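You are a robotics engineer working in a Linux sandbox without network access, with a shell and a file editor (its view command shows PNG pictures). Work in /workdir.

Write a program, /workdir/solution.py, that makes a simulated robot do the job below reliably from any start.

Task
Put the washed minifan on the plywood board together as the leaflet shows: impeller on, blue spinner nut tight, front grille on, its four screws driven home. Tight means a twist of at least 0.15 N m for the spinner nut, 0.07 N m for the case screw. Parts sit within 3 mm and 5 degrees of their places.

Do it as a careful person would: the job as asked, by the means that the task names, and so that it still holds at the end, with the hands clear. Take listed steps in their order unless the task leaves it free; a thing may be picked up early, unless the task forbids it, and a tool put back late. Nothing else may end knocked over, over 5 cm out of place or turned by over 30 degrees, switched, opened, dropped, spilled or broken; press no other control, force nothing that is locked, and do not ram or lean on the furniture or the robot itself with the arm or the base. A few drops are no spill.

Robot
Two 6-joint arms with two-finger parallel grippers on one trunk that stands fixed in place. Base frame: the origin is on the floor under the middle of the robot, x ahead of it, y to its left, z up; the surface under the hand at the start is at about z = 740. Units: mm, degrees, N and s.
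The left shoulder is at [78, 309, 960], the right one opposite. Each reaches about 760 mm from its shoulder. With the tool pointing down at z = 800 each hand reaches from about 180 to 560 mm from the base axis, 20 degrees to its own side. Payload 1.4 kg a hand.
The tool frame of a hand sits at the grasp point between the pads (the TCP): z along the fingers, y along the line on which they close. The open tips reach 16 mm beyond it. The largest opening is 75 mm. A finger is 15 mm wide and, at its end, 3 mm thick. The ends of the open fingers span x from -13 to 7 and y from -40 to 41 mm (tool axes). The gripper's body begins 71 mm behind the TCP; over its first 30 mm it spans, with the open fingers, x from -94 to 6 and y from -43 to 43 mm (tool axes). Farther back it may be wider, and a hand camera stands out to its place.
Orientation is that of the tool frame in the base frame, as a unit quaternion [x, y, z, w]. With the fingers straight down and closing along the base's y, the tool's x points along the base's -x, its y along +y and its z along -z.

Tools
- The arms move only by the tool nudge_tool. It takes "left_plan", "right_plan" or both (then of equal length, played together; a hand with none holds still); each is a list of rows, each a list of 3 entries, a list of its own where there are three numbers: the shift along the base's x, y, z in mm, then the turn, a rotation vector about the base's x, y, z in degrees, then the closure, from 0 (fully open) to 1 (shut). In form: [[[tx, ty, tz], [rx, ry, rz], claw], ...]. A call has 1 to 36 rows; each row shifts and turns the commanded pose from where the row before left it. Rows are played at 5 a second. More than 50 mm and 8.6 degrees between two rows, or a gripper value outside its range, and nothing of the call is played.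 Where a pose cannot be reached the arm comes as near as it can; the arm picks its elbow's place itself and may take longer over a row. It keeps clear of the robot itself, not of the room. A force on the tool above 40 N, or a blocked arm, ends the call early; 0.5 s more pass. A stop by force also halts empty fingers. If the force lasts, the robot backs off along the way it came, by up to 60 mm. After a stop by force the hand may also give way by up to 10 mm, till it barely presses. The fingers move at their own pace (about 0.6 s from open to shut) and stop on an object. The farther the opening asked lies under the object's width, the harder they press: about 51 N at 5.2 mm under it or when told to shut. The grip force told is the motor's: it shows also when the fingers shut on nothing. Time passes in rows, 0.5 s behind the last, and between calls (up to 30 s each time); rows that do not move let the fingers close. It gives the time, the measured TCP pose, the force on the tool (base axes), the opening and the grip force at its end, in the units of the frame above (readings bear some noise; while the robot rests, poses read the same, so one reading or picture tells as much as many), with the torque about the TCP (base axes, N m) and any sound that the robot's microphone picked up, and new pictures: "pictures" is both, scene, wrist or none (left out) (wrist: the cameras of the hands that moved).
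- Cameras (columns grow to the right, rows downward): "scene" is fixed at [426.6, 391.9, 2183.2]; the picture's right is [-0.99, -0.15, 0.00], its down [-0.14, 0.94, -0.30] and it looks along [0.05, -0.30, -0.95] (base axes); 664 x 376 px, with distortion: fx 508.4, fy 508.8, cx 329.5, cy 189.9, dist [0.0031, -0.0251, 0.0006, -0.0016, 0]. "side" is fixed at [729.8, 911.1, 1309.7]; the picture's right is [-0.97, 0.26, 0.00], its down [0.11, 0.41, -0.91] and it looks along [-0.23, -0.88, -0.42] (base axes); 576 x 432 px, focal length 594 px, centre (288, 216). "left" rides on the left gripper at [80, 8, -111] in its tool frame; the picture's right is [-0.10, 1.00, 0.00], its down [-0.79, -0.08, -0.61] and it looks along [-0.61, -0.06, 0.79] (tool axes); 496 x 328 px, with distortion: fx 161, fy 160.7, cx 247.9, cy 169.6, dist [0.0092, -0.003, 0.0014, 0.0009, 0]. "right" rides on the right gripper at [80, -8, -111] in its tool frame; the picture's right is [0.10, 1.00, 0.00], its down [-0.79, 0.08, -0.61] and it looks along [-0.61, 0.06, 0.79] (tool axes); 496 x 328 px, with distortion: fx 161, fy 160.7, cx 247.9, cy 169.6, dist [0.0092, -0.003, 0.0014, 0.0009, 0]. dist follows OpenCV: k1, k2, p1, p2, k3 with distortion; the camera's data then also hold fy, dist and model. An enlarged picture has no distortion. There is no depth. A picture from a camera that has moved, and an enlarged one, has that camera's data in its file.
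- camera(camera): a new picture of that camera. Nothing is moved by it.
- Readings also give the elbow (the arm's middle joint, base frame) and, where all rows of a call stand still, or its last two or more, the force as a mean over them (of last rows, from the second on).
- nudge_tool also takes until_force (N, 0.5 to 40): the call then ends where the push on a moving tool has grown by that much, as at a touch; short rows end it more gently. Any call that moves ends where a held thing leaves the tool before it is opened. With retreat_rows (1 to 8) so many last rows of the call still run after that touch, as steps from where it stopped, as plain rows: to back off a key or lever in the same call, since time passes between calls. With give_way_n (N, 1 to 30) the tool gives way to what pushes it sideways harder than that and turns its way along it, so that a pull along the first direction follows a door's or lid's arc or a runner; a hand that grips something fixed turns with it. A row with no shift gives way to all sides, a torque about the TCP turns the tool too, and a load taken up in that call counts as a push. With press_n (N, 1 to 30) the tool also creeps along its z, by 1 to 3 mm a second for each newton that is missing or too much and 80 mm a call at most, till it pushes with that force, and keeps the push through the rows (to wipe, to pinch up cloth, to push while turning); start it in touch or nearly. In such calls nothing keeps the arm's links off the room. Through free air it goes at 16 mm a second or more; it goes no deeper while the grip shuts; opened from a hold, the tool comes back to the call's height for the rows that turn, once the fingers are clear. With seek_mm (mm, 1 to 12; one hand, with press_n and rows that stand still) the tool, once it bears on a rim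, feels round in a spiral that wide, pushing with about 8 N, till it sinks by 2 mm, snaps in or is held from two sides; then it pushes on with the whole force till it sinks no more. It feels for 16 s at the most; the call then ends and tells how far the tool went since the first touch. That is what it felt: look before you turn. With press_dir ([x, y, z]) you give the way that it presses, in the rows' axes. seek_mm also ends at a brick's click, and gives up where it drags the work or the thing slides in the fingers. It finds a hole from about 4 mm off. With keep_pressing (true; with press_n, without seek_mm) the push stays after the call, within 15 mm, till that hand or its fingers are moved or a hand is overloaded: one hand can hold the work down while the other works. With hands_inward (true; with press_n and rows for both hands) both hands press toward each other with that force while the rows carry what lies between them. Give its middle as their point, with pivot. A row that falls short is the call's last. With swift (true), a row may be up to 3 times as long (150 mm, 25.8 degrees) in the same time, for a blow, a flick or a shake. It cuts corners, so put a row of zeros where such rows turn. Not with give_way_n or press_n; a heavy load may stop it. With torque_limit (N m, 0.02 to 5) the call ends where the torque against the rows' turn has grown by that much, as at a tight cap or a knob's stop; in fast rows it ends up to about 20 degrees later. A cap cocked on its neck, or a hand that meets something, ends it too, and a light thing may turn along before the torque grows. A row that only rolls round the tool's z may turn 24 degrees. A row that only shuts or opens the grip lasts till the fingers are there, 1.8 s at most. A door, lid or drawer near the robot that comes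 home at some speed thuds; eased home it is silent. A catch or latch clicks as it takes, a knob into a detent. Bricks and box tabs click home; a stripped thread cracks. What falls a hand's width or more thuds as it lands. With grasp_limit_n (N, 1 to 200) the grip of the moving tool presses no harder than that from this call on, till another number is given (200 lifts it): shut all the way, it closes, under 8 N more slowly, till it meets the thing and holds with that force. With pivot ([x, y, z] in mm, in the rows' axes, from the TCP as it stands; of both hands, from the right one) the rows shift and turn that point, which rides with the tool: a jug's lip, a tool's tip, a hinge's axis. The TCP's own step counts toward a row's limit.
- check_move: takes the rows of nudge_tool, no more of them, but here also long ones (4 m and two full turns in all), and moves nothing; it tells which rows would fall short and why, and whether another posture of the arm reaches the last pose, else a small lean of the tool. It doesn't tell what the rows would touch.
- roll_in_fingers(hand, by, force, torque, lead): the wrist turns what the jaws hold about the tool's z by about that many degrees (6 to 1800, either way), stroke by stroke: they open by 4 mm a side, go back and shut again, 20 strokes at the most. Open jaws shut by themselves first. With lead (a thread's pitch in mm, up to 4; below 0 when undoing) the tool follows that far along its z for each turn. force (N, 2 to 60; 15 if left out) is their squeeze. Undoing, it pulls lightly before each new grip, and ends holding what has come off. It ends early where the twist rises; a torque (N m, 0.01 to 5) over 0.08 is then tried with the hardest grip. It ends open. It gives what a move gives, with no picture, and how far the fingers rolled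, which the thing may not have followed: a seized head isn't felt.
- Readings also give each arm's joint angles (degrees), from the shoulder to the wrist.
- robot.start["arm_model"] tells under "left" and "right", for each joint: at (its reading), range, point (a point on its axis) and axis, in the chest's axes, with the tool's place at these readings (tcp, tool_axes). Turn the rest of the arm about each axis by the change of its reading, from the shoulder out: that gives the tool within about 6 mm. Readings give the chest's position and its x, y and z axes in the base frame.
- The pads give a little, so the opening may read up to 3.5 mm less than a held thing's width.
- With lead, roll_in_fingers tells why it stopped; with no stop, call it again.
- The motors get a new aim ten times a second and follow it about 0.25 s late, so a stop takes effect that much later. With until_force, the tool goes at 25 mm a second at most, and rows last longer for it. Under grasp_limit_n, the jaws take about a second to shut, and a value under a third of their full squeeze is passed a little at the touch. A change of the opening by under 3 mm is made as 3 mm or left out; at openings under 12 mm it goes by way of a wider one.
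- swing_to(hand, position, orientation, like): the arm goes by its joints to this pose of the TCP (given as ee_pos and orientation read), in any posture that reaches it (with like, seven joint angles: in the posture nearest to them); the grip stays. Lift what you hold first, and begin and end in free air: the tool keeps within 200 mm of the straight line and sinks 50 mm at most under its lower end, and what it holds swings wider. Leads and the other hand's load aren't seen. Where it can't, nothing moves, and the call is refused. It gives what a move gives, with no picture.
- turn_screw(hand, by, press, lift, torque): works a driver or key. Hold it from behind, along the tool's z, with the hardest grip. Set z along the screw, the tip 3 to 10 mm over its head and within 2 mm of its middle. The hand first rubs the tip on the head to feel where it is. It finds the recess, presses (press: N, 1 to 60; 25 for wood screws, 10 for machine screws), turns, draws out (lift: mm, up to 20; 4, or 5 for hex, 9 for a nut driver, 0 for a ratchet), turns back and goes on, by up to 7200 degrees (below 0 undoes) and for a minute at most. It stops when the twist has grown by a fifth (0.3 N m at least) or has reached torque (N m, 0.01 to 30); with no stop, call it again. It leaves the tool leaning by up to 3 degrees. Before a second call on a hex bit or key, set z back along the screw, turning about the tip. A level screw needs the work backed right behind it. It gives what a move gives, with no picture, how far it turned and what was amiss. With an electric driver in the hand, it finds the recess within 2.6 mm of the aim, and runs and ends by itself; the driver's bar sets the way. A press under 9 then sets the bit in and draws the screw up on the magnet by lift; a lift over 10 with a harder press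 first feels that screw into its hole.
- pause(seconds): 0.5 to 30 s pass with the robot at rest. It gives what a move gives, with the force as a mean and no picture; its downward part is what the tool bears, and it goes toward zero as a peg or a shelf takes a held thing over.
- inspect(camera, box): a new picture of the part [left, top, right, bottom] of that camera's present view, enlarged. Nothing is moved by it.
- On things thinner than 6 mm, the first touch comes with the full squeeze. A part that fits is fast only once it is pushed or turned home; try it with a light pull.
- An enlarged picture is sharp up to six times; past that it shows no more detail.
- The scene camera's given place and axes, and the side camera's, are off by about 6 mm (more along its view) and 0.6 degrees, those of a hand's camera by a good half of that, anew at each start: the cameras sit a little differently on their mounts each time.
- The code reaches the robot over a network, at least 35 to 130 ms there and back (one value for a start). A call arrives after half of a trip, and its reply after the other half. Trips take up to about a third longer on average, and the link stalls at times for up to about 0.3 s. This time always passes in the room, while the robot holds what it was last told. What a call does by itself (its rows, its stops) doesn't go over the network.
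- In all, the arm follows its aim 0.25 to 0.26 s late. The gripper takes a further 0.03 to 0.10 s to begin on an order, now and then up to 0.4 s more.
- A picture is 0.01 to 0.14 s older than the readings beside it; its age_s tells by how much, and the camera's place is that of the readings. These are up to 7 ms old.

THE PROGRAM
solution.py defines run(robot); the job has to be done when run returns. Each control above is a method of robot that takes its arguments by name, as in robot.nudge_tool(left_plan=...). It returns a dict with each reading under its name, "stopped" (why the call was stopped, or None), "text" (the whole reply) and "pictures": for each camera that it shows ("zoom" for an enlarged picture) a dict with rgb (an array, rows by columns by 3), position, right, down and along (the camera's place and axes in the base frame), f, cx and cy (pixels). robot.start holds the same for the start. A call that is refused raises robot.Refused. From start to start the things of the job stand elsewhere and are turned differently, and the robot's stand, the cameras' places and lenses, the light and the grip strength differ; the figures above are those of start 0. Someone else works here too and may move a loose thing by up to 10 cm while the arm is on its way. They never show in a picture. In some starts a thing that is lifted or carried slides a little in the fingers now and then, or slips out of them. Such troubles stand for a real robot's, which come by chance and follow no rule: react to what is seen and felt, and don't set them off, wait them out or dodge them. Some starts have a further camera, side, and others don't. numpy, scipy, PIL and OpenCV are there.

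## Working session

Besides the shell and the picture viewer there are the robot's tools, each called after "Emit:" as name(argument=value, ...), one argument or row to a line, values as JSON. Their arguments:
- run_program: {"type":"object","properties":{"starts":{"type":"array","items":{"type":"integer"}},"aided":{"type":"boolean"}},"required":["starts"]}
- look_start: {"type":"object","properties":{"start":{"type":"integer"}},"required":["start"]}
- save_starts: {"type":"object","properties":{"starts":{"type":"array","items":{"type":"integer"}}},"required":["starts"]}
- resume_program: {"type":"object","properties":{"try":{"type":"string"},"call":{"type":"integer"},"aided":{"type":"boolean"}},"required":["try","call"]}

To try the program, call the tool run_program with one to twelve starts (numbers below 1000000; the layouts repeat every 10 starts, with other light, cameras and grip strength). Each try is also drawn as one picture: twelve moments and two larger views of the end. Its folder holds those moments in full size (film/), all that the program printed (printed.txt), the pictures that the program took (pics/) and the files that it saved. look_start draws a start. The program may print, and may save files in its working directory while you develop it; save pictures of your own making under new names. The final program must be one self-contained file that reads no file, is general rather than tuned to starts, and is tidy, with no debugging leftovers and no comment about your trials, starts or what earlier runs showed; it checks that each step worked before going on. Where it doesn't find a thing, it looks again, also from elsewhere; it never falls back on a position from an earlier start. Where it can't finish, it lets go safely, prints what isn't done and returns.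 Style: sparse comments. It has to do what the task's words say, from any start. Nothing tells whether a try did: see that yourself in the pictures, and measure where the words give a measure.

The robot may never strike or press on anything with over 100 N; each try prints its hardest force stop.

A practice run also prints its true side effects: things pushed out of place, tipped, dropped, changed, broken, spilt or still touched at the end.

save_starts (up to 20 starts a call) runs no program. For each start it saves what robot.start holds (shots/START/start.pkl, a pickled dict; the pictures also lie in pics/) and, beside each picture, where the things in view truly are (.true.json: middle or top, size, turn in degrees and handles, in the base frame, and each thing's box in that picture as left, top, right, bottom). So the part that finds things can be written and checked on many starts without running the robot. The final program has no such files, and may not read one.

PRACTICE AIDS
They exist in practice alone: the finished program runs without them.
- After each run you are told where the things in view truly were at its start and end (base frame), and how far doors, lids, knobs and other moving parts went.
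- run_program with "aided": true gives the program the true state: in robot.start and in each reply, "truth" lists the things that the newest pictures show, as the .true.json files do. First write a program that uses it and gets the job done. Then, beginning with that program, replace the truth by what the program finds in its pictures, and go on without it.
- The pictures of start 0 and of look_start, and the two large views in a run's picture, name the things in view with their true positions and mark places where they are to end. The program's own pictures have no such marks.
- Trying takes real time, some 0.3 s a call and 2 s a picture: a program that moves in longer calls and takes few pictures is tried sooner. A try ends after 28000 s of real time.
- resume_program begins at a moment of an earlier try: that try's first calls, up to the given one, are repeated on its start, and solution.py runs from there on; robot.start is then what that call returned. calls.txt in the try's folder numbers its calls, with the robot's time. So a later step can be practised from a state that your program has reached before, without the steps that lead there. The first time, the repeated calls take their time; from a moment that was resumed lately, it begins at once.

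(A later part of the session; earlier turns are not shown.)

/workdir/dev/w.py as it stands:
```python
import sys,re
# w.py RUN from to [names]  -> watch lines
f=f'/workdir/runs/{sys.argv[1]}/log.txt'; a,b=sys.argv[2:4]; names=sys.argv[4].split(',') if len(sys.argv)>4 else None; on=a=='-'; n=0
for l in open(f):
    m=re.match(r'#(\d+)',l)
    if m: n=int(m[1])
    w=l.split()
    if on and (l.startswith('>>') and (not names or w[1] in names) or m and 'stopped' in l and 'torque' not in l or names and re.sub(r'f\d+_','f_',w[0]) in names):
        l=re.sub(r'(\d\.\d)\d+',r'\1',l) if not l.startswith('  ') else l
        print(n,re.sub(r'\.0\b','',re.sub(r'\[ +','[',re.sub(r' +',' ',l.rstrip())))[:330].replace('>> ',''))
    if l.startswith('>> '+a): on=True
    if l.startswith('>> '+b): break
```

```bash
cd /workdir; cat src/f_loose.py; cat dev/pv.py; cat dev/hooks.py
```

```text
# ---------------------------------------------------------------- loose things

class Part:
    """A loose thing.

    Its outline (None for a screw that is told by its silhouette), the ball round it, the height and width
    of its grip and its outermost points; the patch that it makes in a picture, the end of the board where
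    it lies, how it rests there and the turns to try. sure holds the scores from which a fit is believed
    where the part is expected and where it is sought; pad is the point of the tool that takes it when it
    lies, and play tells how far the width in the fingers may differ.
    """

    def __init__(self, name, model, middle, radius, grip, width, hull,
                 patch=None, side=1, rest=np.eye(4), turns=(0,), sure=(0.52, 0.55), pad=None, opening=None, play=3.5):
        self.name, self.model, self.middle, self.radius, self.hull = name, model, middle * Z, radius, np.array(hull)
        self.grip, self.width, self.opening, self.play = grip * Z, width, opening or width + 24, play
        self.patch, self.side, self.rest, self.turns, self.sure, self.pad = patch, side, rest, turns, sure, pad


IMPELLER = Part("impeller", impeller, 22, 35, 18, 32, circle(70), (Ground.white, 8500, 10), sure=(0.6, 0.75))
NUT = Part("spinner nut", nut, 10, 25, 6.5, 27.5, [0 * Z], (Ground.blue, 800, 2), -1)
GRILLE = Part("grille", grille, 13, 140, 19, 42, circle(130), (Ground.yellow, 36000, 14), -1,
              shift(z=6.7), range(0, 90, 10), (0.5, 0.72))
DRIVER = Part("screwdriver", screwdriver, 102, 120, DRIVER_REACH, 34, [0 * Z, 100 * Z, 205 * Z], (Ground.black, 2100, 4), 1,
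              pose((-157, 0, 7), rot(Y * 87.5)), (0, 180), (0.57, 0.6), (0, 0, 3))
DRIVER_BY_SHAFT = [Part("screwdriver", screwdriver, 102, 120, grip, 6, DRIVER.hull, rest=DRIVER.rest, pad=(0, 0, 10), opening=24)
                   for grip in (60, 22)]
ON_ITS_SIDE, ON_ITS_HEAD = pose((-10.8, 0, 2.4), rot(Y * 81.6)), pose(SCREW * Z, rot(180 * X))
STANDING_SCREW = Part("screw", screw_in_holder, 4.5, 18, 14, 9, [0 * Z], opening=22)
PERCHED_SCREW = Part("screw", shank, 9.5, 18, 14, 9, [0 * Z], opening=22)
SET_SCREW = Part("screw", head_on_ear, SCREW, 10, 13.5, 9, [0 * Z], sure=(0.45, 0.52), opening=16)
UPRIGHT_SCREW = Part("screw", None, 9.5, 10, 13.5, 9, [0 * Z], opening=20)
LYING_SCREW = Part("screw", None, 9.5, 10, 16.2, 9, [0 * Z, SCREW * Z], rest=ON_ITS_SIDE, pad=(2.5, 0, 12.5), opening=20)
STRAY_SCREW = Part("screw", None, 9.5, 10, 14, 8.3, [0 * Z, SCREW * Z], rest=ON_ITS_SIDE, pad=(2.5, 0, 12.5), opening=26, play=6.2)
LOOKOUTS = (200, -20), (100, -130), (280, 60), (0, 100), (-150, -100), (-250, 60)


def silhouette(hand, poses, reach):
    shot, middle = hand.shot(at(poses[0], MID_SCREW), 55), at(inv(hand.board) @ poses[0], MID_SCREW)
    for solid in FIXTURE:
        if solid[:, 2].max() > middle[2]:
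            shot.hide(at(hand.board, solid))
    if middle[2] > 0:
        shot.free &= shot.covered(at(hand.board, HOLES[np.argmax(HOLES @ middle)] + EAR_TOP * Z + circle(23)))
    return Silhouette(shot, poses, reach)


def look(hand, part, guess, doubt, tries=3, strict=False):
    """The part's pose as the hand sees it near the guess, or None."""
    middle = at(guess, part.middle)
    if part.model is None:
        fit = silhouette(hand, [pose(middle) @ spin(a) @ pose(-middle) @ guess for a in (0, -7, 7, -14, 14)], 14)
        return fit.pose if fit.score > part.sure[strict] else None
    fit = Fit(hand.shot(middle, part.radius + 2.5 * np.sqrt(doubt[0, 0])), part.model, guess, doubt, tries)
    return fit.pose if fit.score > part.sure[strict] and fit.count > 25 else None


def ground_under(point):
    """The height of the ear, the board or the table under a point of the board's frame."""
    return EAR_TOP if point[2] > 0 else -RIM_HEIGHT - BOARD * (abs(point[:2]) > BOARD_SIZE / 2).any()


def patches(hand, part):
    """Where in view the part may lie, and which way, in the board's frame. Places on the board come first."""
    (mask, area, bridge), shot, height = part.patch, hand.shot(), at(part.rest, part.middle)[2]
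    for centre, radius in zip([0 * Z, *HOLES], (102, 29, 29, 29, 29)):
        shot.hide(at(hand.board, centre + cylinder(radius, -40, 15)))
    ground, found = Ground(shot, hand.board, height - RIM_HEIGHT, 450, 280), []
    for point, way in islice(ground.blobs(mask(ground), area, bridge), 3):
        x, y, _ = shot.on_plane(shot.pixel(at(hand.board, point)), hand.board, ground_under(point) + height)
        found.append(shift(x, y, ground_under(point)) @ spin(way))
    return sorted(found, key=lambda T: -T[2, 3])


def best_turn(shot, part, place, deviations):
    doubt = carried(spread(*deviations), part.rest)
    return max((Fit(shot, part.model, place @ spin(a) @ part.rest, doubt, 9) for a in part.turns), key=lambda fit: fit.score)


def slope_off_cage(point):
    """How the grille rests with its middle over this point: on the cage, or from its rim down to the board."""
    over = max(norm(point) - 92, 0)
    slope = (over > 0) * RIM_HEIGHT / (over + 105)
    return pose(point - over * slope * Z, rot(heading((1, slope)) * unit(np.cross(Z, point))))


def grille_on_cage(hand):
    """Where the grille may lie on the cage or lean on it, by the part of its rim that shows beside the cage."""
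    shot = hand.shot(at(hand.board, -100 * X), 220)
    r, g, b = np.moveaxis(shot.rgb, 2, 0)
    beside = 1 - shot.covered(at(hand.board, cylinder(92, -60, 0)))
    votes = shot.free * np.where((b < 0.45 * g) & (g > 0.72 * r), beside, -1.0)
    places = [hand.board @ slope_off_cage(np.array([x, y, 0])) for x in range(-222, 60, 5) for y in range(-120, 121, 5)]
    rim = GRILLE.middle + circle(88, 90)
    rims = shot.pixel(np.array([at(T, rim) for T in places]))
    merit = (sample(blurred(np.float32(votes), 4), rims) * shot.sees(rims)).mean(1)
    if merit.max() > 0.05:
        fit = best_turn(shot.coarse(), GRILLE, places[merit.argmax()] @ inv(GRILLE.rest), (12, 12, 8, 5, 5, 12))
        yield inv(hand.board) @ fit.pose @ inv(GRILLE.rest)


def search(hand, part):
    """Looks over the board and the table for the part, then from close by whether it is there."""
    aside, turn = min(part.radius / 3, 12), 12 if len(part.turns) > 1 else 0.1
    for x, y in LOOKOUTS:
        if not look_from(hand, at(hand.board, (part.side * x, y, -RIM_HEIGHT)), 380, 5):
            continue
        places = [(place, 2, 0.6) for place in patches(hand, part)]
        if part is GRILLE:
            places += [(place, 5, 2) for place in grille_on_cage(hand)]
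        for place, height, tilt in places:
            point = at(hand.board @ place, at(part.rest, part.middle) * Z)
            if not look_from(hand, point, 280, 5):
                continue
            fit = best_turn(hand.shot(point, 1.2 * part.radius + 30), part, hand.board @ place, (aside, aside, height, tilt, tilt, turn))
            if fit.score > part.sure[1] and fit.count > 30:
                return fit.pose
    raise Failed(f"the {part.name} was not found")


def least_lean(hand, points, swings=(0,)):
    """The most upright lean at which the hand reaches all the points at ease, also when swung round them."""
    reaches = lambda lean: all(hand.room(gripping(p, hand.toward(p) + a, lean), 24) > 4 for p in points for a in swings)
    return next((lean for lean in range(10, 48, 2) if reaches(lean)), 48)


def comes_down(hand, grip, up=Z):
    """Whether the hand can come down to the grip, with its fingers off the pegs."""
    return hand.clear(grip) and hand.leeway([grip], 20, PEGS) > 1.5 and hand.can(pose(35 * up) @ grip, grip)


def upright_grip(hand, part, seen, place, swings=(0,), least=0):
    """A way to take the standing part, as a function of its pose, with which it can be stood at the place."""
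    point, tilted = at(seen, part.grip), rot(np.degrees(np.cross(Z, seen[:3, 2])))
    least = max(least, least_lean(hand, [point + 35 * Z]), least_lean(hand, [place + part.grip + z * Z for z in (0, 30)], swings))
    leans = np.arange(least, 50 + 0.6 * between(seen[:3, 2], Z), 7)
    grips = [(hand.toward(point) + aside, lean) for lean in leans for aside in sorted(range(-90, 91, 15), key=abs)]
    if part is SET_SCREW:  # there is no room for a finger between it and the rim
        grips.sort(key=lambda grip: max(abs(wrap(grip[0] - heading(point - hand.board[:3, 3]), 180)), 20))
    for yaw, lean in grips:
        grip = lambda T: pose(at(T, part.grip), tilted) @ gripping(0 * Z, yaw, lean)
        if off_trunk(grip(seen)) > 35 and comes_down(hand, grip(seen), seen[:3, 2]):
            return grip
    return None


def holds(hand, part):
    return abs(hand.gap + 1.5 - part.width) < part.play


def seize(hand, part, seen, grip, force, back):
    """Closes in on the part from this direction and draws it off that way. True if it is then the hand's load."""
    closer = look(hand, part, seen, carried(spread(5, 5, 0.5 if part is SET_SCREW else 2.5, 0.5, 0.5, 1), part.rest))
    if closer is None and part.model and part is not SET_SCREW:  # from here a stray screw may be hidden
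        return False
    seen = seen if closer is None else closer
    hand.move(pose(20 * back) @ grip(seen), pace=(7, 4))
    hand.lower(grip(seen))
    if norm(offset(hand.pose, grip(seen))[:3]) > 12:
        return False
    for _ in range(2):
        hand.settle(grip(seen), within=0.8)
        before, closer = grip(seen), look(hand, part, seen, carried(spread(1.5, 0.4), part.rest))
        seen = seen if closer is None else closer
        if norm(offset(before, grip(seen))[:3]) < 1.5:
            break
    held, source = inv(hand.pose) @ seen, inv(hand.board) @ seen
    held[1, 3] -= at(held, part.grip)[1]
    hand.move(gap=0, rest=1, grasp_limit_n=force)
    if holds(hand, part):
        hand.homes.setdefault(part.name, source)
        if part is SET_SCREW:  # it may have caught the thread
            hand.move(seen @ spin(20) @ inv(held), pace=(5, 5))
        if not hand.move(pose(25 * back) @ hand.pose, pace=(5, 4)) and holds(hand, part):
            hand.load = Load(hand, part, held, source)
            return True
    hand.move(gap=part.opening, rest=1)
    return False


def take(hand, part, seen, grip, force=35):
    """Takes the part up from about where it was seen. True if it is then the hand's load."""
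    up = (seen @ inv(part.rest))[:3, 2]
    hand.travel(pose(35 * up) @ grip(seen), gap=part.opening)
    return seize(hand, part, seen, grip, force, up)


class Load:
    """A part in a hand, to be brought upright over a spot of the fan. Heights are those of its origin over that spot."""

    def __init__(self, hand, part, held, source, spot=0 * Z):
        self.hand, self.part, self.held, self.source = hand, part, held, source
        self.spot, self.frame, self.yaw = spot, hand.board, hand.toward(at(hand.board, spot))

    @property
    def hull(self):
        return at(self.held, self.part.hull)

    def goal(self, z, swing=0, aside=0 * Z):
        T = self.frame @ pose(self.spot + aside + z * Z)
        now = heading(np.cross((T @ inv(self.held))[:3, 1], Z))
        turn = self.yaw + swing - now
        return T @ spin(turn - wrap(turn, 90) if self.part is GRILLE else turn) @ inv(self.held)

    def place(self):
        return at(inv(self.frame) @ self.hand.pose, self.held[:3, 3]) - self.spot

    def swing(self):
        return wrap(heading(np.cross(self.hand.pose[:3, 1], Z)) - self.yaw)

    def ahead(self, swing):
        return rot(Z * (self.yaw + swing)) @ X @ self.frame[:3, :3]

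    def sight_fan(self):
        seen = sight(self.hand)
        self.frame = self.hand.board if seen is None else seen

    def in_hand(self):
        """Looks how the part sits in the fingers. False if it is not there."""
        for doubt, tries in ((spread(1, 1.5), 3), (spread(5, 5), 18)) if holds(self.hand, self.part) else ():
            seen = look(self.hand, self.part, self.hand.pose @ self.held, carried(doubt, pose(-self.part.grip)), tries)
            if seen is not None:
                self.held = inv(self.hand.pose) @ seen
                return True
        return False

    def set_on(self, hover, above, passed, seat, swing=0):
        """Lowers the part toward its seat till it has passed a height, anew where it catches. False if it does not."""
        hand, ahead = self.hand, self.ahead(swing)
        hand.travel(self.goal(hover, swing), -RIM_HEIGHT)
        swing = self.swing()
        for step in (0, 0, -1.5, 1.5, -3, 3):
            if not self.in_hand():
                break
            self.sight_fan()
            hand.settle(self.goal(above, swing, step * ahead), self.held[:3, 3])
            hand.move(self.goal(seat - 4, swing, step * ahead), pace=(2, 2), rest=1)
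            if self.place()[2] > seat + 0.5:
                hand.move(*(self.goal(seat - 4, swing, step * ahead + p) for p in circle(2.5) + [0 * Z]), rest=1)
            if self.place()[2] < passed:
                return holds(hand, self.part)
            hand.move(self.goal(hover, swing), pace=(5, 4))
        return False

    def draw_tight(self, turn, twist):
        """Turns on in small steps till the wrist feels the twist. False if the stroke ends before that."""
        last = 0
        for swing in np.arange(self.swing() - 1, -DRIVER_SWING, -5):
            turn(swing, rest=2)
            if last + self.hand.twist > 2 * twist:
                return True
            last = self.hand.twist
        return False

    def let_go(self):
        self.hand.release(self.part.opening)

    def laying(self, place):
        return place @ inv(self.held)

    def lay(self, place=None):
        """Lays the part down at a pose on the board, or where it was taken."""
        hand, place = self.hand, self.source if place is None else place

        def goal(z):
            T = self.laying(place)
            return kept_off_trunk(hand.board @ shift(z=z + max(1 - RIM_HEIGHT - at(T, 16 * Z)[2], 0)) @ T)

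        if hand.gap > 0.6 and not hand.travel(goal(35), -RIM_HEIGHT):
            if self.part.model:
                self.in_hand()
            hand.settle(goal(12), within=1)
            hand.lower(goal(-2))
        self.let_go()


def empty(hand):
    if hand.load:
        hand.load.lay()


def level_grip(part, yaw, lean):
    return lambda T: pose(at(T, part.grip), leaning(yaw, lean)) @ pose(np.negative(part.pad))


def lying_grip(part, turn, lean):
    """A grip on a lying part, as a function of its pose. With turn 180 its tip is on the camera's side."""
    return lambda T: level_grip(part, heading(-T[:3, 2]) + turn, lean)(T)


def at_ease(hand, grip):
    return min(hand.room(grip), hand.room(shift(z=35) @ grip)) > 16 and all(hand.clear(pose(d) @ grip) for d in circle(10))


def free_places(hand, part, near, *grips):
    """Poses in which the part lies free on the board and all the grips reach it, the least turned first."""
    places = [shift(x, y, -RIM_HEIGHT) @ spin(a) @ pose(-at(part.rest, part.middle) * X) @ part.rest
              for x in range(200, 280, 15) for y in range(-15, 61, 15) for a in range(0, 360, 10)]
    for place in sorted(places, key=lambda T: between(T[:3, 2], near[:3, 2]) + 0.2 * norm(T[:2, 3] - near[:2, 3])):
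        p = at(place, np.linspace(part.hull[0], part.hull[-1], 12))[:, :2]
        free = (abs(p) < BOARD_SIZE / 2 - 5).all() and np.hypot(*p.T).min() > 140
        if free and np.linalg.norm(p[:, None] - HOLDERS[:, :2], axis=2).min() > 55:
            poses = [grip(hand.board @ place) for grip in grips]
            if all(at_ease(hand, T) for T in poses) and all(comes_down(hand, T) for T in poses):
                yield place
exec(open('/workdir/dev/vz.py').read())
cols,s=int(sys.argv[1]),float(sys.argv[2]); mont([picture(f,s,dots=not os.environ.get('RAW')) for f in sys.argv[3:]],cols,'/workdir/v/a.png')


# ======== development only
import pickle, time, sys
np.set_printoptions(precision=2, suppress=True, linewidth=190)
_log = None; _n = [0]; _t0 = time.time()
def log(*a):
    global _log
    _log = _log or open('log.txt', 'w')
    print(*a, file=_log, flush=True)
class Spy:
    def __init__(s, r): s.r = r; s.n = 0; s.last = r.start
    def __getattr__(s, k):
        f = getattr(s.r, k)
        if not callable(f) or k == 'Refused': return f
        def g(**kw):
            o = f(**kw); s.n += 1; s.last = o
            if k == 'check_move' and 'fall short' in o['text']: log('   check', s.n, len(list(kw.values())[0]), o['text'][:170].replace('\n', ' '))
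            return o
        return g
def truth(o):
    th = {}
    for t in o.get('truth', []): th.setdefault(t['name'], []).append(t)
    return th
_move = Hand.move
def _lmove(s, *a, **k):
    r = _move(s, *a, **k); o = s.reply; b = inv(s.board) @ s.pose
    log('#%d %s t%.1f %s at' % (s.robot.n, sys._getframe(1).f_code.co_name, o['time'], s.side[0]), b[:3, 3], 'err', s.reading[:3, 3] - s.aim[:3, 3], rotvec(s.reading @ inv(s.aim)),
        'F', s.force, 'M', o[s.side + '_moment'], 'gap', s.gap, o[s.side + '_grasp_force'], r or '', note(o))
    return r
Hand.move = _lmove
_fit = Fit.__init__
def _lfit(s, shot, model, guess, doubt, tries=4):
    t = time.time(); _fit(s, shot, model, guess, doubt, tries); _n[0] += 1
    name = 'f%03d_%s' % (_n[0], model.__name__.strip('<>'))
    log('   ', name, 'score %.2f n %d' % (s.score, s.count), 'off', offset(guess, s.pose), '%.1fs' % (time.time() - t))
    pickle.dump(dict(rgb=cv2.imencode('.png', shot.rgb.astype(np.uint8))[1], free=cv2.imencode('.png', shot.free)[1], f=shot.f, centre=shot.centre, camera=shot.camera, guess=guess, doubt=doubt, tries=tries,
                     pose=s.pose, score=s.score, information=s.information, meta=getattr(shot, 'meta', None), model=model.__name__, pixel=Edges(shot, model, s.pose).pixel), open(name + '.pkl', 'wb'))
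Fit.__init__ = _lfit
_sil = Silhouette.__init__
def _lsil(s, shot, poses, reach):
    t = time.time(); _sil(s, shot, poses, reach); _n[0] += 1; name = 's%03d_%d' % (_n[0], reach); B = shot.meta['board']; m = at(s.pose, MID_SCREW)
    near = [(np.array(t['centre']) - m, t['tilt']) for t in LAST.get('case screw', []) if norm(np.array(t['centre']) - m) < 25]
    log('   ', name, 'score %.2f' % s.score, at(inv(B), m), 'z %.1f hd %.0f' % (s.pose[2, 2], heading((inv(B) @ s.pose)[:3, 2])), 'moved', m - at(poses[0], MID_SCREW), near, '%.1fs' % (time.time() - t))
    px = shot.pixel(at(s.pose, np.vstack([cylinder(2.5, 0, 1), cylinder(4.5, 14, 18)])))
    pickle.dump(dict(rgb=cv2.imencode('.png', shot.rgb.astype(np.uint8))[1], free=cv2.imencode('.png', shot.free)[1], f=shot.f, centre=shot.centre, camera=shot.camera, poses=poses, reach=reach,
                     pose=s.pose, score=s.score, meta=shot.meta, pixel=px, true=LAST.get('case screw')), open(name + '.pkl', 'wb'))
Silhouette.__init__ = _lsil
def keep(shot, name):
    pickle.dump(dict(rgb=cv2.imencode('.png', shot.rgb.astype(np.uint8))[1], free=cv2.imencode('.png', shot.free)[1], f=shot.f, centre=shot.centre, camera=shot.camera, meta=getattr(shot, 'meta', None)), open(name + '.pkl', 'wb'))
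def true_board(o):
    t = truth(o).get('fan board'); return t and (t[0]['centre'], t[0]['yaw'])
def note(o):
    return ' | '.join(l for l in o['text'].split('\n') if not l.startswith(('left_', 'right_', 'time:', 'chest', 'truth', 'left joints', 'right joints')) and l.strip())[:330]
import base64, zlib
def checkpoint(robot, name, hands, **more):
    st = {h.side: {k: v for k, v in h.__dict__.items() if k not in ('robot', 'reply', 'wide', 'claw_')} for h in hands}
    for h in hands: st[h.side]['wide'] = (h.wide.f, h.wide.centre, h.wide.free.shape)
    pickle.dump(dict(call=robot.n, hands=st, more=more), open('ck_%s.pkl' % name, 'wb')); log('CHECKPOINT', name, robot.n)
def restore(robot):
    d = pickle.loads(base64.b64decode(STATE)); hs = []; robot.n = d['call']
    for side in ('left', 'right'):
        h = Hand.__new__(Hand); h.__dict__.update(d['hands'][side]); h.robot = robot; f, c, sh = h.wide
        h.wide = Shot(dict(rgb=np.zeros(sh + (3,)), f=f, cx=c[0], cy=c[1]), np.eye(4)); h.reply = robot.start; hs.append(h)
    return hs[0], hs[1], d['more']
def tell(robot, *names):
    for t in robot.last.get('truth', []):
        if t['name'] in names: log('      TRUE', t['name'], t['centre'], t['yaw'], t['tilt'], t['foot_top_z'])
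def snap(hand, name, point, radius):
    s = hand.shot(point, radius); keep(s, name); return s
_shot = Hand.shot
def _lshot(s, *a, **k):
    r = _shot(s, *a, **k); o = s.robot.last; z = o['pictures']['zoom']
    r.meta = dict(side=s.side, base=s.base, joints=s.joints, bias=s.bias, mount=s.mount, board=s.board, gap=s.gap, aim=s.aim, q7=s.reply[s.side + '_joint angles'], nominal=Shot(z).camera, hand=s.pose)
    return r
Hand.shot = _lshot
def which(robot):
    return {(427, 392, 2183): 0, (-199, 170, 1553): 1, (663, -369, 1670): 2, (495, -937, 1241): 3, (-372, 214, 1212): 4, (483, 953, 1227): 5, (186, 120, 1801): 6, (109, -720, 1111): 7, (-183, 270, 1545): 8, (190, -966, 1233): 9, (894, 807, 1130): 10, (702, 894, 1215): 11, (316, 79, 1820): 12, (515, -924, 1279): 13, (636, 1013, 1180): 14, (-556, -30, 1401): 15, (118, -960, 1170): 16, (244, -753, 1199): 17, (-376, 247, 1176): 18, (355, -676, 1396): 19}.get(tuple(round(x) for x in robot.start['pictures']['scene']['position']), -1)
```

```bash
cd /workdir; awk '/^#360 /,/^#420 /' runs/055_start147/log.txt | grep -v "check" | cut -c1-200 | grep -v "^#3[89]"; grep -h ">> aim" runs/055_start145/log.txt | cut -c1-200; grep -h ">> take_driver" runs/055_start145/log.txt
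```

```text
>> aim t685 [ 76.1 -76.1] top 13.54 spot 14.30 [ 9.59  4.46 16.9 ] tilt 1.9 [142.86   1.89  66.63] [([398.0, -91.0, 846.0], -165.0, 0)]
>> take_driver t643 157.0 True 32.5 ends [ 328.52  101.97  328.13 -102.76] [(array([324.73,   1.12, -48.3 ]), 91, 1)]
>> take_driver t680 157.0 True 32.9 ends [272.09 134.41 272.03 -70.23] [(array([272.02,  32.08, -50.04]), 90, 1)]
```

```bash
cd /workdir; awk '/^#362 /,/^#417 /' runs/055_start147/log.txt | grep -v "check" | cut -c1-200 | head -70
```

```text
#362 seize t486.2 r at [313.65  33.13 -45.85] err [-0.39  0.12 -2.51] [-0.71  0.47 -0.09] F [ 1.7 -0.8 -2.5] M [-0.03, 0.02, -0.02] gap 31.6 56.1  
>> seize t486 screwdriver True 31.6 [137.37   1.13  71.01]
#362 take_driver t486.2 r at [313.65  33.13 -45.85] err [-0.39  0.12 -2.51] [-0.71  0.47 -0.09] F [ 1.7 -0.8 -2.5] M [-0.03, 0.02, -0.02] gap 31.6 56.1  
>> take_driver t486 157.0 True 31.6 ends [178.01 115.81 355.73  14.01] [(array([264.9 ,  59.58, -35.82]), 153, 12)]
#365 travel t495.2 r at [-63.88  76.32 183.46] err [ 0.56 -1.43 -2.35] [-0.92  0.82 -0.33] F [3.5 0.2 0.1] M [-0.01, -0.01, 0.0] gap 31.6 53.7  
#367 travel t500.2 l at [ -97.07 -186.66  190.18] err [-2.08  0.75 -0.77] [-0.33  0.42  0.06] F [ 0.2  1.5 -1.4] M [0.0, 0.04, 0.0] gap 74.9 0.0  
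    f147_grille score 0.85 n 230 off [-0.86  0.59  0.61 -0.12 -0.13  0.08] 0.1s
    f148_driver_tip score 0.39 n 60 off [-10.95  -4.55   1.68  -0.94   2.35  -0.  ] 0.2s
    f149_driver_tip score 0.39 n 67 off [-45.29  -0.47  -5.85  -1.24  11.99   0.  ] 0.9s
    f150_head_on_ear score 0.70 n 80 off [-0.58  0.02  0.32  0.21  0.02  0.  ] 0.1s
>> sight_tip None [([590.0, -13.0, 846.0], 138.0, 0)]
#371 travel t503.7 l at [-140.05 -127.48  245.32] err [1.29 0.81 0.32] [-0.07 -0.75  0.47] F [-1.3  2.6 -1.7] M [0.0, -0.05, 0.0] gap 74.9 0.0  
    f151_grille score 0.88 n 233 off [ 1.4   1.19  0.11  0.08 -0.1   0.09] 0.1s
    f152_driver_tip score 0.31 n 59 off [  3.12 -12.04   3.49  -2.79  -0.19  -0.  ] 0.2s
    f153_driver_tip score 0.51 n 84 off [-32.52  -6.68  -5.84  -4.13   8.04   0.  ] 1.1s
    f154_head_on_ear score 0.79 n 80 off [-1.19  0.19 -0.14  0.06 -0.06  0.  ] 0.1s
>> sight_tip None [([590.0, -13.0, 846.0], 138.0, 0)]
>> aim FAILED the screwdriver's tip is not to be seen over the hole
#374 travel t509.6 l at [-467.45 -292.84  168.94] err [-0.77  0.18 -0.28] [ 0.12  0.26 -0.14] F [0.5 0.9 0.8] M [0.0, -0.02, 0.04] gap 74.9 0.0  
#376 travel t518.4 r at [311.45  32.38 -30.23] err [-0.55  0.5   3.62] [-1.01  0.59  0.96] F [-0.6  0.6  0.5] M [0.02, 0.03, -0.03] gap 31.6 54.4  
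    f155_screwdriver score 0.76 n 81 off [-0.31  1.4  -1.09  0.5  -0.39 -0.01] 0.1s
>> in_hand screwdriver True [138.48   2.54  71.16] [-0.92 -0.02 -0.4 ]
#378 settle t519.8 r at [313.43  31.22 -59.86] err [-1.16 -0.35 -1.78] [-0.41  0.21  0.01] F [ 0.3 -0.1  1.1] M [0.01, 0.04, 0.01] gap 31.6 54.7  
#379 settle t520.6 r at [313.19  31.76 -58.29] err [-0.56 -0.25 -0.18] [-0.05  0.01 -0.09] F [-0.6  0.9 -1. ] M [-0.07, 0.03, 0.0] gap 31.6 54.6  
#380 lower t521.7 r at [311.29  33.77 -63.69] err [1.85 1.08 2.45] [ 0.63 -0.72  0.06] F [-1.4  0.4  0.1] M [0.07, -0.03, 0.02] gap 31.6 54.8  
#381 lower t522.7 r at [310.6   34.79 -65.11] err [3.02 1.49 4.07] [ 1.05 -1.05 -0.01] F [-1.5  0.6  1.5] M [0.11, -0.08, 0.01] gap 31.6 54.4  
#382 lower t523.6 r at [309.13  36.09 -65.96] err [4.58 2.61 6.18] [ 1.23 -1.49  0.1 ] F [-0.6 -0.8  1.5] M [0.07, -0.12, 0.02] gap 31.6 54.6  
#383 release t524.4 r at [308.3   36.78 -65.98] err [0.89 0.61 1.  ] [ 0.55 -0.23 -0.3 ] F [ 0.  -0.2 -0.3] M [-0.03, 0.01, 0.01] gap 31.6 54.8  
#384 release t525.3 r at [307.89  37.19 -65.73] err [1.39 0.91 1.2 ] [ 0.58 -0.62 -0.21] F [ 0.3 -0.7 -0.2] M [-0.04, 0.03, -0.02] gap 58.5 0.1  
#385 release t527.3 r at [306.61  38.81 -20.98] err [ 1.92  0.77 -0.19] [ 0.72 -0.44 -0.05] F [ 0.  -0.5 -1.5] M [-0.06, -0.01, 0.01] gap 58.5 0.1  
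>> lay t527 screwdriver
#387 travel t534.2 r at [206.85 -68.17 169.57] err [0.74 1.02 1.72] [ 0.12  0.13 -0.3 ] F [ 0.7 -0.5 -0.6] M [0.0, -0.03, -0.02] gap 74.9 0.1  
#390 travel t536.8 r at [306.37  30.02  85.94] err [-2.57 -1.02 -0.11] [-0.16 -0.04  0.24] F [-0.5 -0.2 -0.3] M [-0.01, -0.02, 0.0] gap 74.9 0.1  
    f157_screwdriver score 0.37 n 140 off [ 2.33 10.45 -1.1   1.83  0.22 -0.07] 0.1s
    f158_screwdriver score 0.84 n 138 off [ 1.04 -8.85 -0.05 -0.87  0.16  0.04] 0.1s
>> search t537 screwdriver [ 515.87 -340.63  763.95] on board [262.34  69.11 -76.87] -135.0054717663217 [('cross scr', [([510.0, -336.0, 783.0], 49.0, 11)])]
#393 travel t542.4 r at [310.32  43.23 -34.9 ] err [ 3.55 -1.2   1.95] [-0.09  0.03  0.22] F [-0.3  0.6  1.6] M [0.0, 0.05, -0.01] gap 58.1 0.1  
    f159_screwdriver score 0.75 n 118 off [  4.53 -10.58   4.33  -2.1    0.24   0.07] 0.1s
#395 seize t543.7 r at [310.8   35.38 -56.28] err [ 2.27 -0.18  0.52] [ 0.04  0.22 -0.3 ] F [-1.2  0.6  0.6] M [0.01, 0.05, -0.04] gap 58.1 0.1  
#396 lower t545.0 r at [311.27  36.25 -68.4 ] err [ 2.98 -0.87  2.39] [ 0.03 -0.05 -0.3 ] F [-0.3  0.7  1.3] M [-0.06, 0.01, 0.0] gap 58.1 0.1  
#397 lower t546.0 r at [309.74  37.68 -69.22] err [4.74 0.25 4.6 ] [ 0.66 -0.68 -0.13] F [-0.8 -0.4  4.9] M [0.01, 0.04, -0.01] gap 58.1 0.1  
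#398 lower t547.0 r at [308.8   38.05 -69.64] err [5.31 1.06 7.22] [ 1.   -0.9  -0.13] F [-1.8 -0.9  7.4] M [-0.07, 0.02, -0.01] gap 57.7 0.1  
#399 settle t547.7 r at [308.59  37.39 -70.56] err [4.81 1.36 6.22] [ 1.43 -1.87 -0.14] F [-1.8 -4.5 14.8] M [0.19, 0.43, 0.18] gap 57.7 0.0  
#400 settle t548.5 r at [309.03  37.86 -69.41] err [5.18 0.83 1.05] [ 1.01 -1.81 -0.07] F [ 1.  -1.9  6.7] M [0.14, 0.16, 0.02] gap 57.7 0.1  
    f160_screwdriver score 0.71 n 110 off [ 0.14 -0.64 -0.44 -0.    0.06  0.01] 0.1s
#402 seize t549.7 r at [308.71  36.17 -69.61] err [3.58 1.53 0.95] [ 0.96 -1.2   0.08] F [-0.6  0.9  3.5] M [0.07, -0.04, 0.0] gap 31.6 56.8  
#403 seize t551.5 r at [311.99  32.18 -53.57] err [-4.57 -2.16 -9.02] [-1.31  1.19  0.17] F [ 0.3 -0.2 -1.2] M [-0.06, 0.03, 0.01] gap 31.6 55.7  
>> seize t552 screwdriver True 31.6 [137.05  -0.06  72.5 ]
#403 take_driver t551.5 r at [311.99  32.18 -53.57] err [-4.57 -2.16 -9.02] [-1.31  1.19  0.17] F [ 0.3 -0.2 -1.2] M [-0.06, 0.03, 0.01] gap 31.6 55.7  
>> take_driver t552 157.0 True 31.6 ends [175.84 123.   349.69  14.7 ] [(array([263.93,  59.35, -44.82]), 151, 13)]
#406 travel t561.0 r at [-65.51  75.22 185.15] err [-0.17  0.03 -0.98] [-1.06  0.9  -0.03] F [3.5 1.3 0.5] M [0.0, 0.01, 0.03] gap 31.6 56.5  
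#408 travel t565.9 l at [ -95.92 -185.08  190.65] err [-0.81 -0.96 -0.19] [-0.09  0.18 -0.43] F [ 0.2  0.9 -1.4] M [-0.01, -0.01, -0.03] gap 74.9 0.0  
    f161_grille score 0.85 n 231 off [-0.38  0.41  0.47 -0.06 -0.08 -0.04] 0.1s
    f162_driver_tip score 0.39 n 60 off [-11.38  -4.35   0.97  -0.71   1.65   0.  ] 0.2s
    f163_driver_tip score 0.44 n 64 off [-42.58  -0.64  -3.62  -0.95  13.55   0.  ] 0.8s
    f164_head_on_ear score 0.71 n 80 off [-0.7   0.08  0.35  0.17  0.03  0.  ] 0.1s
>> sight_tip None [([590.0, -13.0, 846.0], 138.0, 0)]
#412 travel t569.3 l at [-140.17 -126.05  246.52] err [2.6  0.5  1.59] [ 0.21 -0.41  0.34] F [-1.4  0.8 -2.2] M [0.01, -0.03, 0.0] gap 74.9 0.0  
    f165_grille score 0.87 n 234 off [ 0.58  1.02 -0.11  0.08 -0.06  0.08] 0.1s
    f166_driver_tip score 0.28 n 62 off [ 0.52 -1.96  0.59 -0.39 -0.44  0.  ] 0.1s
    f167_driver_tip score 0.50 n 72 off [-25.99 -33.04  -3.99 -12.72   4.98   0.  ] 0.9s
    f168_head_on_ear score 0.79 n 80 off [-1.    0.3   0.14  0.06 -0.05  0.  ] 0.1s
>> sight_tip None [([590.0, -13.0, 846.0], 138.0, 0)]
>> aim FAILED the screwdriver's tip is not to be seen over the hole
#415 travel t574.9 l at [-466.43 -294.64  169.12] err [-3.01 -0.46 -0.1 ] [-0.04  0.36 -0.08] F [-0.2 -0.9 -0.8] M [0.05, -0.02, 0.02] gap 74.9 0.1  
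#417 travel t584.2 r at [306.26  35.39 -32.14] err [0.53 0.53 2.35] [-1.16  0.47  0.67] F [ 0.  -0.3  0.7] M [-0.05, 0.07, -0.01] gap 31.6 55.8  
```

```bash
cd /workdir; python3 dev/w.py 055_start147 - zzz take_driver,search,lay | head -12 | cut -c1-200; python3 dev/pv.py 2 1.5 runs/055_start147/f158_screwdriver.pkl runs/055_start147/f160_screwdriver.pkl; ls runs/054_start147 | head; tail -5 runs/054_start147/calls.txt
```

```text
55 search t81 grille [560 175.2 771.7] on board [-254.4 -2.1 -68.3] -10.6 [('front gri', [([557, 175, 773], -103, 0)])]
131 search t174 screwdriver [432.8 -389.7 759.5] on board [329 -0.6 -81.2] 167.3 [('cross scr', [([430, -388, 769], -12, 0)])]
150 take_driver t186 157 True 32.4 ends [328.1 101.1 329.8 -103.4] [(array([329.1 , -4.5, -48.7]), 91, 0)]
160 lay t199 screwdriver
165 search t205 screwdriver [512.2 -341.8 763.9] on board [264.3 65.8 -76.8] -128.1 [('cross scr', [([505, -337, 784], 56, 12)])]
178 take_driver t221 157 True 31.6 ends [172 108.9 357.6 22.2] [(array([263.4, 57.1, -42.8]), 158, 12)]
204 lay t263 screwdriver
209 search t272 screwdriver [511.9 -340.4 763.9] on board [263 65.2 -76.8] -129.6 [('cross scr', [([506, -336, 784], 54, 12)])]
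225 take_driver t289 157 True 32.4 ends [171.9 110.8 355 19.1] [(array([264.2, 49.1, -46.8]), 157, 9)]
284 lay t376 screwdriver
289 search t386 screwdriver [509.9 -343.3 763.7] on board [266.2 64. -77.1 ] -130.7 [('cross scr', [([504, -339, 784], 53, 12)])]
302 take_driver t400 157 True 32.4 ends [176 111.3 357.4 16.2 ] [(array([266, 54.7, -42.8]), 156, 10)]tail: cannot open 'runs/054_start147/calls.txt' for reading: No such file or directory
```

View /workdir/v/a.png

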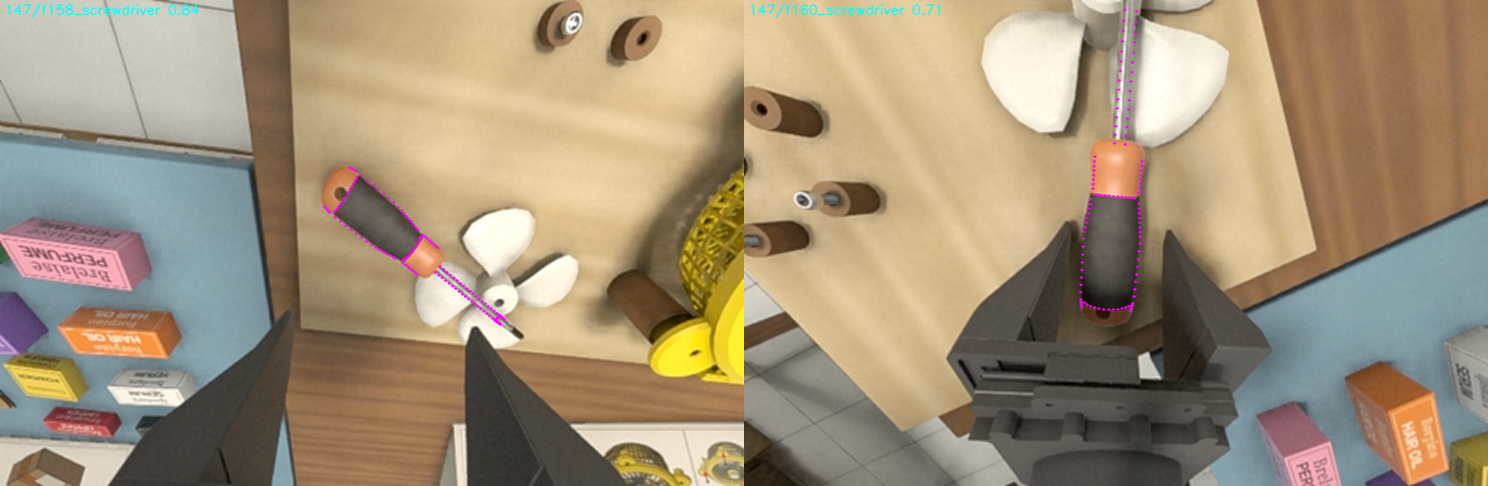

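```bash
cd /workdir; for s in 150 151 152 153 159 156; do echo "=== $s"; python3 dev/w.py 055_start$s - zzz take_driver,DROPPED,search,lay | tac | awk '{print} /DROPPED/{exit}' | tac | sed "s/\[('cross scr', //; s/screwdriver//" | cut -c1-170 | head -12; done
```

```text
=== 150
362 DROPPED at row 10 of 24 [(array([183.1, 30.5, -79]), 27, 173)]
368 search t470  [399.3 -269.1 762.4] on board [180.8 30.3 -78.5] 77.1 [([398, -271, 762], -104, 173)])]
376 take_driver t477 157 False 58 ends [270.5 78.6 90.2 -18.4] [(array([183.1, 30.5, -79]), 27, 173)]
383 search t486  [399.3 -269.2 763.1] on board [180.9 30.4 -77.8] 77.1 [([398, -271, 762], -104, 173)])]
391 take_driver t493 157 False 58 ends [270.5 78.7 90.3 -18.4] [(array([183.1, 30.5, -79]), 27, 173)]
398 search t501  [399.5 -268.7 763] on board [180.4 30.2 -77.9] 77 [([398, -271, 762], -104, 173)])]
406 take_driver t508 157 False 58 ends [270.2 78.4 89.8 -18.4] [(array([183.1, 30.5, -79]), 27, 173)]
413 search t516  [399.5 -269.1 762.9] on board [180.6 30.4 -78] 77.1 [([398, -271, 762], -104, 173)])]
421 take_driver t524 157 False 58 ends [270.3 78.7 90.1 -18.3] [(array([183.1, 30.5, -79]), 27, 173)]
428 search t532  [399.4 -269.2 762.8 ] on board [180.8 30.4 -78.2] 77.2 [([398, -271, 762], -104, 173)])]
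436 take_driver t539 157 False 58 ends [270.4 78.9 90.3 -18.5] [(array([183.1, 30.5, -79]), 27, 173)]
443 search t548  [399. -268.7 763.2 ] on board [180.7 29.8 -77.8] 77.1 [([398, -271, 762], -104, 173)])]
=== 151
137 DROPPED at row 6 of 21 [(array([236.3, -6.1, -68.4]), 60, 21)]
143 search t190  [341.3 -229.9 763.1] on board [234.5 -5.8 -78.3] 104 [([340, -231, 773], -73, 21)])]
151 take_driver t195 157 False 57.8 ends [288.9 80.2 179.6 -92.8] [(array([236.3, -6.1, -68.4]), 60, 21)]
158 search t203  [341.8 -229.9 762.5] on board [234.2 -5.5 -78.9 ] 103.9 [([340, -231, 773], -73, 21)])]
166 take_driver t208 157 False 57.8 ends [288.7 80.5 179.1 -92.3] [(array([236.3, -6.1, -68.4]), 60, 21)]
173 search t215  [342 -230 762.2] on board [234.2 -5.2 -79.1] 103.9 [([340, -231, 773], -73, 21)])]
181 take_driver t220 157 False 57.8 ends [288.7 80.7 179.1 -92.1] [(array([236.3, -6.1, -68.4]), 60, 21)]
188 search t227  [341.3 -230 763.2] on board [234.6 -5.8 -78.1] 104.1 [([340, -231, 773], -73, 21)])]
196 take_driver t233 157 False 57.8 ends [288.9 80.3 179.8 -92.9] [(array([236.3, -6.1, -68.4]), 60, 21)]
203 search t241  [341.5 -230 762.4] on board [234.5 -5.7 -78.9] 104 [([340, -231, 773], -73, 21)])]
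211 take_driver t246 157 False 57.8 ends [288.9 80.4 179.6 -92.6] [(array([236.3, -6.1, -68.4]), 60, 21)]
218 search t253  [342.1 -230.5 762.1] on board [234.4 -4.9 -79.2] 104 [([340, -231, 773], -73, 21)])]
=== 152
396 DROPPED at row 15 of 32 [(array([164.2, -25.4, -74.6]), -126, 101)]
402 search t456  [475.1 -181.2 762.4] on board [171 -28.5 -78.1] -21.4 [([477, -174, 766], 153, 101)])]
420 take_driver t469 157 False 58 ends [118.3 -115.7 224.3 59.5] [(array([166.2, -25.8, -74.6]), -127, 101)]
426 search t474  [475.5 -182.6 761.2] on board [172.5 -28.3 -79.3] -22.6 [([477, -176, 766], 152, 101)])]
444 take_driver t488 157 False 57.8 ends [118 -114.4 227.6 58.6] [(array([168, -27.1, -74.6]), -128, 101)]
451 search t495  [474.8 -184.6 761.1] on board [174.4 -29.4 -79.4] -23.3 [([476, -178, 766], 151, 101)])]
470 take_driver t509 157 True 29.2 ends [118.8 -114.8 230.5 56.8] [(array([169.5, -24.3, -72.6]), -130, 96)]
482 lay t522 
487 search t529  [499.3 -246. 759.3] on board [238.9 -15.6 -81.1] -78.4 [([503, -244, 766], 96, 101)])]
500 take_driver t542 157 False 57.8 ends [137.1 -18.8 341.8 -12.3] [(array([237.4, -12.6, -74.4]), 176, 101)]
507 search t551  [498.8 -245.8 758.8] on board [238.7 -16 -81.6] -78.7 [([502, -244, 766], 96, 101)])]
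520 take_driver t564 157 False 57.8 ends [136.8 -18.8 341.5 -13.2] [(array([237.4, -12.6, -74.4]), 175, 101)]
=== 153
357 DROPPED at row 11 of 28 [(array([185.8, -7.3, -74.5]), -117, 100)]
363 search t440  [456.2 -216.6 761] on board [192.5 -7.4 -79.4 ] -28.6 [([457, -210, 766], 147, 100)])]
372 take_driver t445 157 False 58 ends [151.7 -100.9 233.6 86.8] [(array([185.8, -7.3, -74.5]), -117, 100)]
379 search t451  [455.2 -217.5 761.7] on board [193.5 -8.4 -78.7] -27.7 [([457, -210, 766], 147, 100)])]
388 take_driver t456 157 False 58 ends [154.2 -102.4 233.1 86.5] [(array([185.8, -7.3, -74.5]), -117, 100)]
395 search t462  [455.3 -217.9 761.9] on board [193.9 -8.2 -78.5] -27.9 [([457, -210, 766], 147, 100)])]
404 take_driver t467 157 False 58 ends [154.3 -102.2 233.9 86.5] [(array([185.8, -7.3, -74.5]), -117, 100)]
412 search t474  [456.4 -216.9 761.1] on board [192.7 -7.2 -79.3] -28.5 [([457, -210, 766], 147, 100)])]
421 take_driver t479 157 False 58 ends [152.1 -100.7 233.8 87] [(array([185.8, -7.3, -74.5]), -117, 100)]
428 search t486  [455.2 -217.6 761.5] on board [193.6 -8.3 -78.9 ] -27.6 [([457, -210, 766], 147, 100)])]
437 take_driver t490 157 False 58 ends [154.4 -102.4 233.2 86.6] [(array([185.8, -7.3, -74.5]), -117, 100)]
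444 search t496  [456.1 -217.5 761.5] on board [193.4 -7.5 -78.9] -27.5 [([457, -210, 766], 147, 100)])]
=== 159
168 DROPPED at row 9 of 39 [(array([186.7, -66.7, -29.3]), -173, 33)]
174 search t228  [430.9 -252.8 765.1] on board [185.5 -49.7 -75.2] -105.4 [([414, -251, 811], 86, 33)])]
177 take_driver t234 157 False 57.6 ends [83.9 -41.4 288.1 -58.1 ] [(array([186.7, -66.7, -29.3]), -173, 33)]
184 search t242  [430.4 -252.9 764.1] on board [185.6 -50.2 -76.2] -105.1 [([414, -251, 811], 86, 33)])]
187 take_driver t248 157 False 57.6 ends [84 -42.5 288.2 -57.9] [(array([186.7, -66.7, -29.3]), -173, 33)]
194 search t256  [431.1 -252.7 763.9] on board [185.3 -49.6 -76.4] -105.6 [([414, -251, 811], 86, 33)])]
197 take_driver t262 157 False 57.6 ends [83.7 -41.1 287.8 -58.2] [(array([186.7, -66.7, -29.3]), -173, 33)]
204 search t270  [431.6 -253.1 764.7] on board [185.6 -49 -75.6] -105.7 [([414, -251, 811], 86, 33)])]
207 take_driver t277 157 False 57.6 ends [84.1 -40.3 288.1 -57.8] [(array([186.9, -67.7, -29.3]), -173, 34)]
214 search t284  [430.9 -252.8 764.9 ] on board [185.5 -49.7 -75.5 ] -105.7 [([413, -251, 811], 86, 34)])]
217 take_driver t291 157 False 57.6 ends [83.9 -40.9 288 -58.7] [(array([186.7, -66.7, -29.3]), -173, 34)]
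224 search t298  [431 -252.9 764.7] on board [185.5 -49.6 -75.6 ] -105.6 [([414, -251, 811], 86, 34)])]
=== 156
248 DROPPED at row 12 of 30 [(array([106.2, 7.3, -77.2]), -93, 137)]
266 search t330  [484.9 -182.3 765.3] on board [108.8 10.8 -75.9] -13 [([482, -179, 764], 164, 137)])]
```

```bash
cd /workdir; awk '/^#368 /,/^#383 /' runs/055_start150/log.txt | cut -c1-220 | head -30; echo; awk '/^#143 /,/^#151 /' runs/055_start151/log.txt | cut -c1-220 | head -30; echo;  awk '/^#363 /,/^#372 /' runs/055_start153/log.txt | cut -c1-220 | head -30; echo;  awk '/^#487 /,/^#500 /' runs/055_start152/log.txt | cut -c1-220 | head -30
```

```text
#368 travel t470.1 r at [140.54  -5.32  85.42] err [-1.67 -0.84  0.34] [-0.25  0.1  -0.08] F [-1.  -0.9  1.4] M [-0.03, 0.02, -0.02] gap 74.9 0.0  
    f111_screwdriver score 0.83 n 140 off [  3.68 -11.78   2.21  -5.48  -0.34   0.22] 0.1s
    f112_screwdriver score 0.58 n 138 off [  0.73 -28.5   -0.16  -8.95  -0.07   0.39] 0.2s
>> search t470 screwdriver [ 399.33 -269.14  762.48] on board [180.85  30.3  -78.53] 77.12575575789371 [('cross scr', [([398.0, -271.0, 762.0], -104.0, 173)])]
#376 travel t477.2 r at [131.71   6.69 -36.5 ] err [ 2.41 -0.85  1.33] [-0.14 -0.16 -0.28] F [-0.5 -0.1  0.3] M [0.01, -0.01, -0.04] gap 58.0 0.1  
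    f113_screwdriver score 0.50 n 134 off [ 0.12  2.82 -3.27  0.42  0.16 -0.01] 0.1s
>> seize t477 screwdriver False 58.0 None
>> take_driver t477 157.0 False 58.0 ends [270.54  78.62  90.28 -18.48] [(array([183.13,  30.53, -79.02]), 27, 173)]
#380 travel t482.9 r at [232.56 -56.76 165.43] err [-0.3   1.34 -1.51] [-0.22 -0.24 -0.11] F [ 0.7 -0.1  0.2] M [-0.01, -0.01, 0.03] gap 74.9 0.0  
#383 travel t485.7 r at [137.06  -7.02  85.4 ] err [-0.48 -0.05  0.34] [-0.17  0.33  0.03] F [-2.3 -0.2 -0.2] M [-0.02, -0.01, -0.03] gap 74.9 0.1  

#143 travel t190.2 r at [214.46 -59.46  80.34] err [ 0.85  0.18 -0.36] [ 0.11 -0.02 -0.06] F [ 0.  -0.6  0.1] M [0.01, 0.03, 0.04] gap 74.7 0.0  
    f057_screwdriver score 0.40 n 138 off [-2.09 22.94 -0.95  7.85  0.23 -0.35] 0.2s
    f058_screwdriver score 0.68 n 140 off [ 3.62 -1.94  2.18  0.33 -0.42 -0.01] 0.1s
>> search t190 screwdriver [ 341.39 -229.92  763.11] on board [234.57  -5.89 -78.32] 104.04848416643325 [('cross scr', [([340.0, -231.0, 773.0], -73.0, 21)])]
#151 travel t195.3 r at [206.66 -52.32 -36.43] err [-1.02 -0.79  1.04] [-0.09 -0.19 -0.05] F [-0.5 -1.2  0.9] M [-0.02, -0.02, -0.01] gap 57.8 0.0  

#363 travel t439.8 r at [220.07  39.81  83.32] err [ 0.15 -3.49 -0.26] [-0.15  0.11 -0.02] F [-4.  -0.9 -2. ] M [0.01, 0.01, 0.0] gap 75.0 0.0  stops so far: 1, the hardest at 40 N
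    f103_screwdriver score 0.66 n 122 off [  3.33 -23.14 -11.57  -8.46   0.01   0.31] 0.1s
    f104_screwdriver score 0.45 n 111 off [ -1.42 -15.67  13.66  -5.44   0.25   0.25] 0.1s
>> search t440 screwdriver [ 456.23 -216.6   761.09] on board [192.5   -7.49 -79.4 ] -28.619698679543326 [('cross scr', [([457.0, -210.0, 766.0], 147.0, 100)])]
#372 travel t444.9 r at [212.63  41.06 -36.44] err [-1.64  1.96  2.57] [ 0.09 -0.1   0.35] F [-0.1  0.5  0.1] M [0.01, 0.01, -0.01] gap 58.0 0.1  stops so far: 1, the hardest at 40 N

#487 travel t529.0 r at [290.2  -17.83  84.55] err [ 0.86 -0.41  1.53] [-0.15 -0.26  0.1 ] F [-2.2 -0.4 -1.4] M [0.0, -0.02, 0.03] gap 75.0 0.0  
    f114_screwdriver score 0.47 n 140 off [ 1.03  4.56  8.07 -0.97  0.08  0.03] 0.1s
    f115_screwdriver score 0.73 n 140 off [ 5.16  7.74 -8.38  4.13  0.04 -0.13] 0.1s
>> search t529 screwdriver [ 499.3  -246.    759.31] on board [238.99 -15.62 -81.14] -78.47425119764327 [('cross scr', [([503.0, -244.0, 766.0], 96.0, 101)])]
#490 travel t533.8 r at [294.26 -14.09 -40.84] err [-0.34  0.66  0.12] [0.14 0.05 0.27] F [-2.3  0.6  0.1] M [-0.05, 0.0, 0.02] gap 58.0 0.0  
    f116_screwdriver score 0.71 n 114 off [-2.39 -0.44 -1.18  1.09  0.07 -0.04] 0.1s
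#492 seize t534.9 r at [293.89 -18.56 -55.78] err [-1.19 -0.32 -1.96] [0.12 0.25 0.33] F [ 2.5 -1.2  0.3] M [0.02, 0.02, 0.03] gap 58.0 0.0  
#493 lower t536.3 r at [294.23 -17.25 -68.57] err [ 0.16 -0.46 -0.74] [0.12 0.08 0.38] F [ 4.8 -1.   0.1] M [-0.04, 0.05, -0.01] gap 58.0 0.1  
#494 lower t537.2 r at [293.16 -16.97 -69.76] err [0.24 0.64 1.06] [0.2  0.18 0.32] F [-0.2 -0.3  2.4] M [-0.02, 0.06, 0.05] gap 58.0 0.6  
#495 lower t538.2 r at [292.57 -17.07 -70.1 ] err [0.03 1.25 3.67] [0.71 0.07 0.21] F [-0.1 -0.1  5.4] M [-0.09, 0.09, 0.04] gap 58.0 0.2  
#496 settle t539.0 r at [292.87 -17.13 -70.54] err [0.03 0.95 3.17] [ 0.93 -0.01 -0.72] F [ 2.7 -4.1  9.5] M [-0.07, 0.3, 0.09] gap 58.0 0.0  
#497 settle t539.7 r at [293.04 -17.36 -69.85] err [-0.16  0.74  0.58] [ 0.93 -0.01 -0.72] F [ 2.6 -1.7  5.4] M [-0.04, 0.17, 0.07] gap 58.0 0.2  
    f117_screwdriver score 0.65 n 108 off [ 0.26 -0.03 -0.77 -0.09 -0.02 -0.01] 0.1s
#499 seize t541.3 r at [293.09 -18.75 -70.19] err [-1.56  0.44  0.28] [ 0.74  0.58 -0.37] F [-2.3  0.3  3.9] M [-0.05, 0.01, -0.02] gap 29.0 58.5  
#500 seize t542.3 r at [292.66 -12.01 -69.  ] err [5.14 2.04 1.38] [ 1.21 -1.31 -0.67] F [ 3.8 -2.   5.9] M [-0.11, 0.16, 0.05] gap 57.8 0.2  
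```

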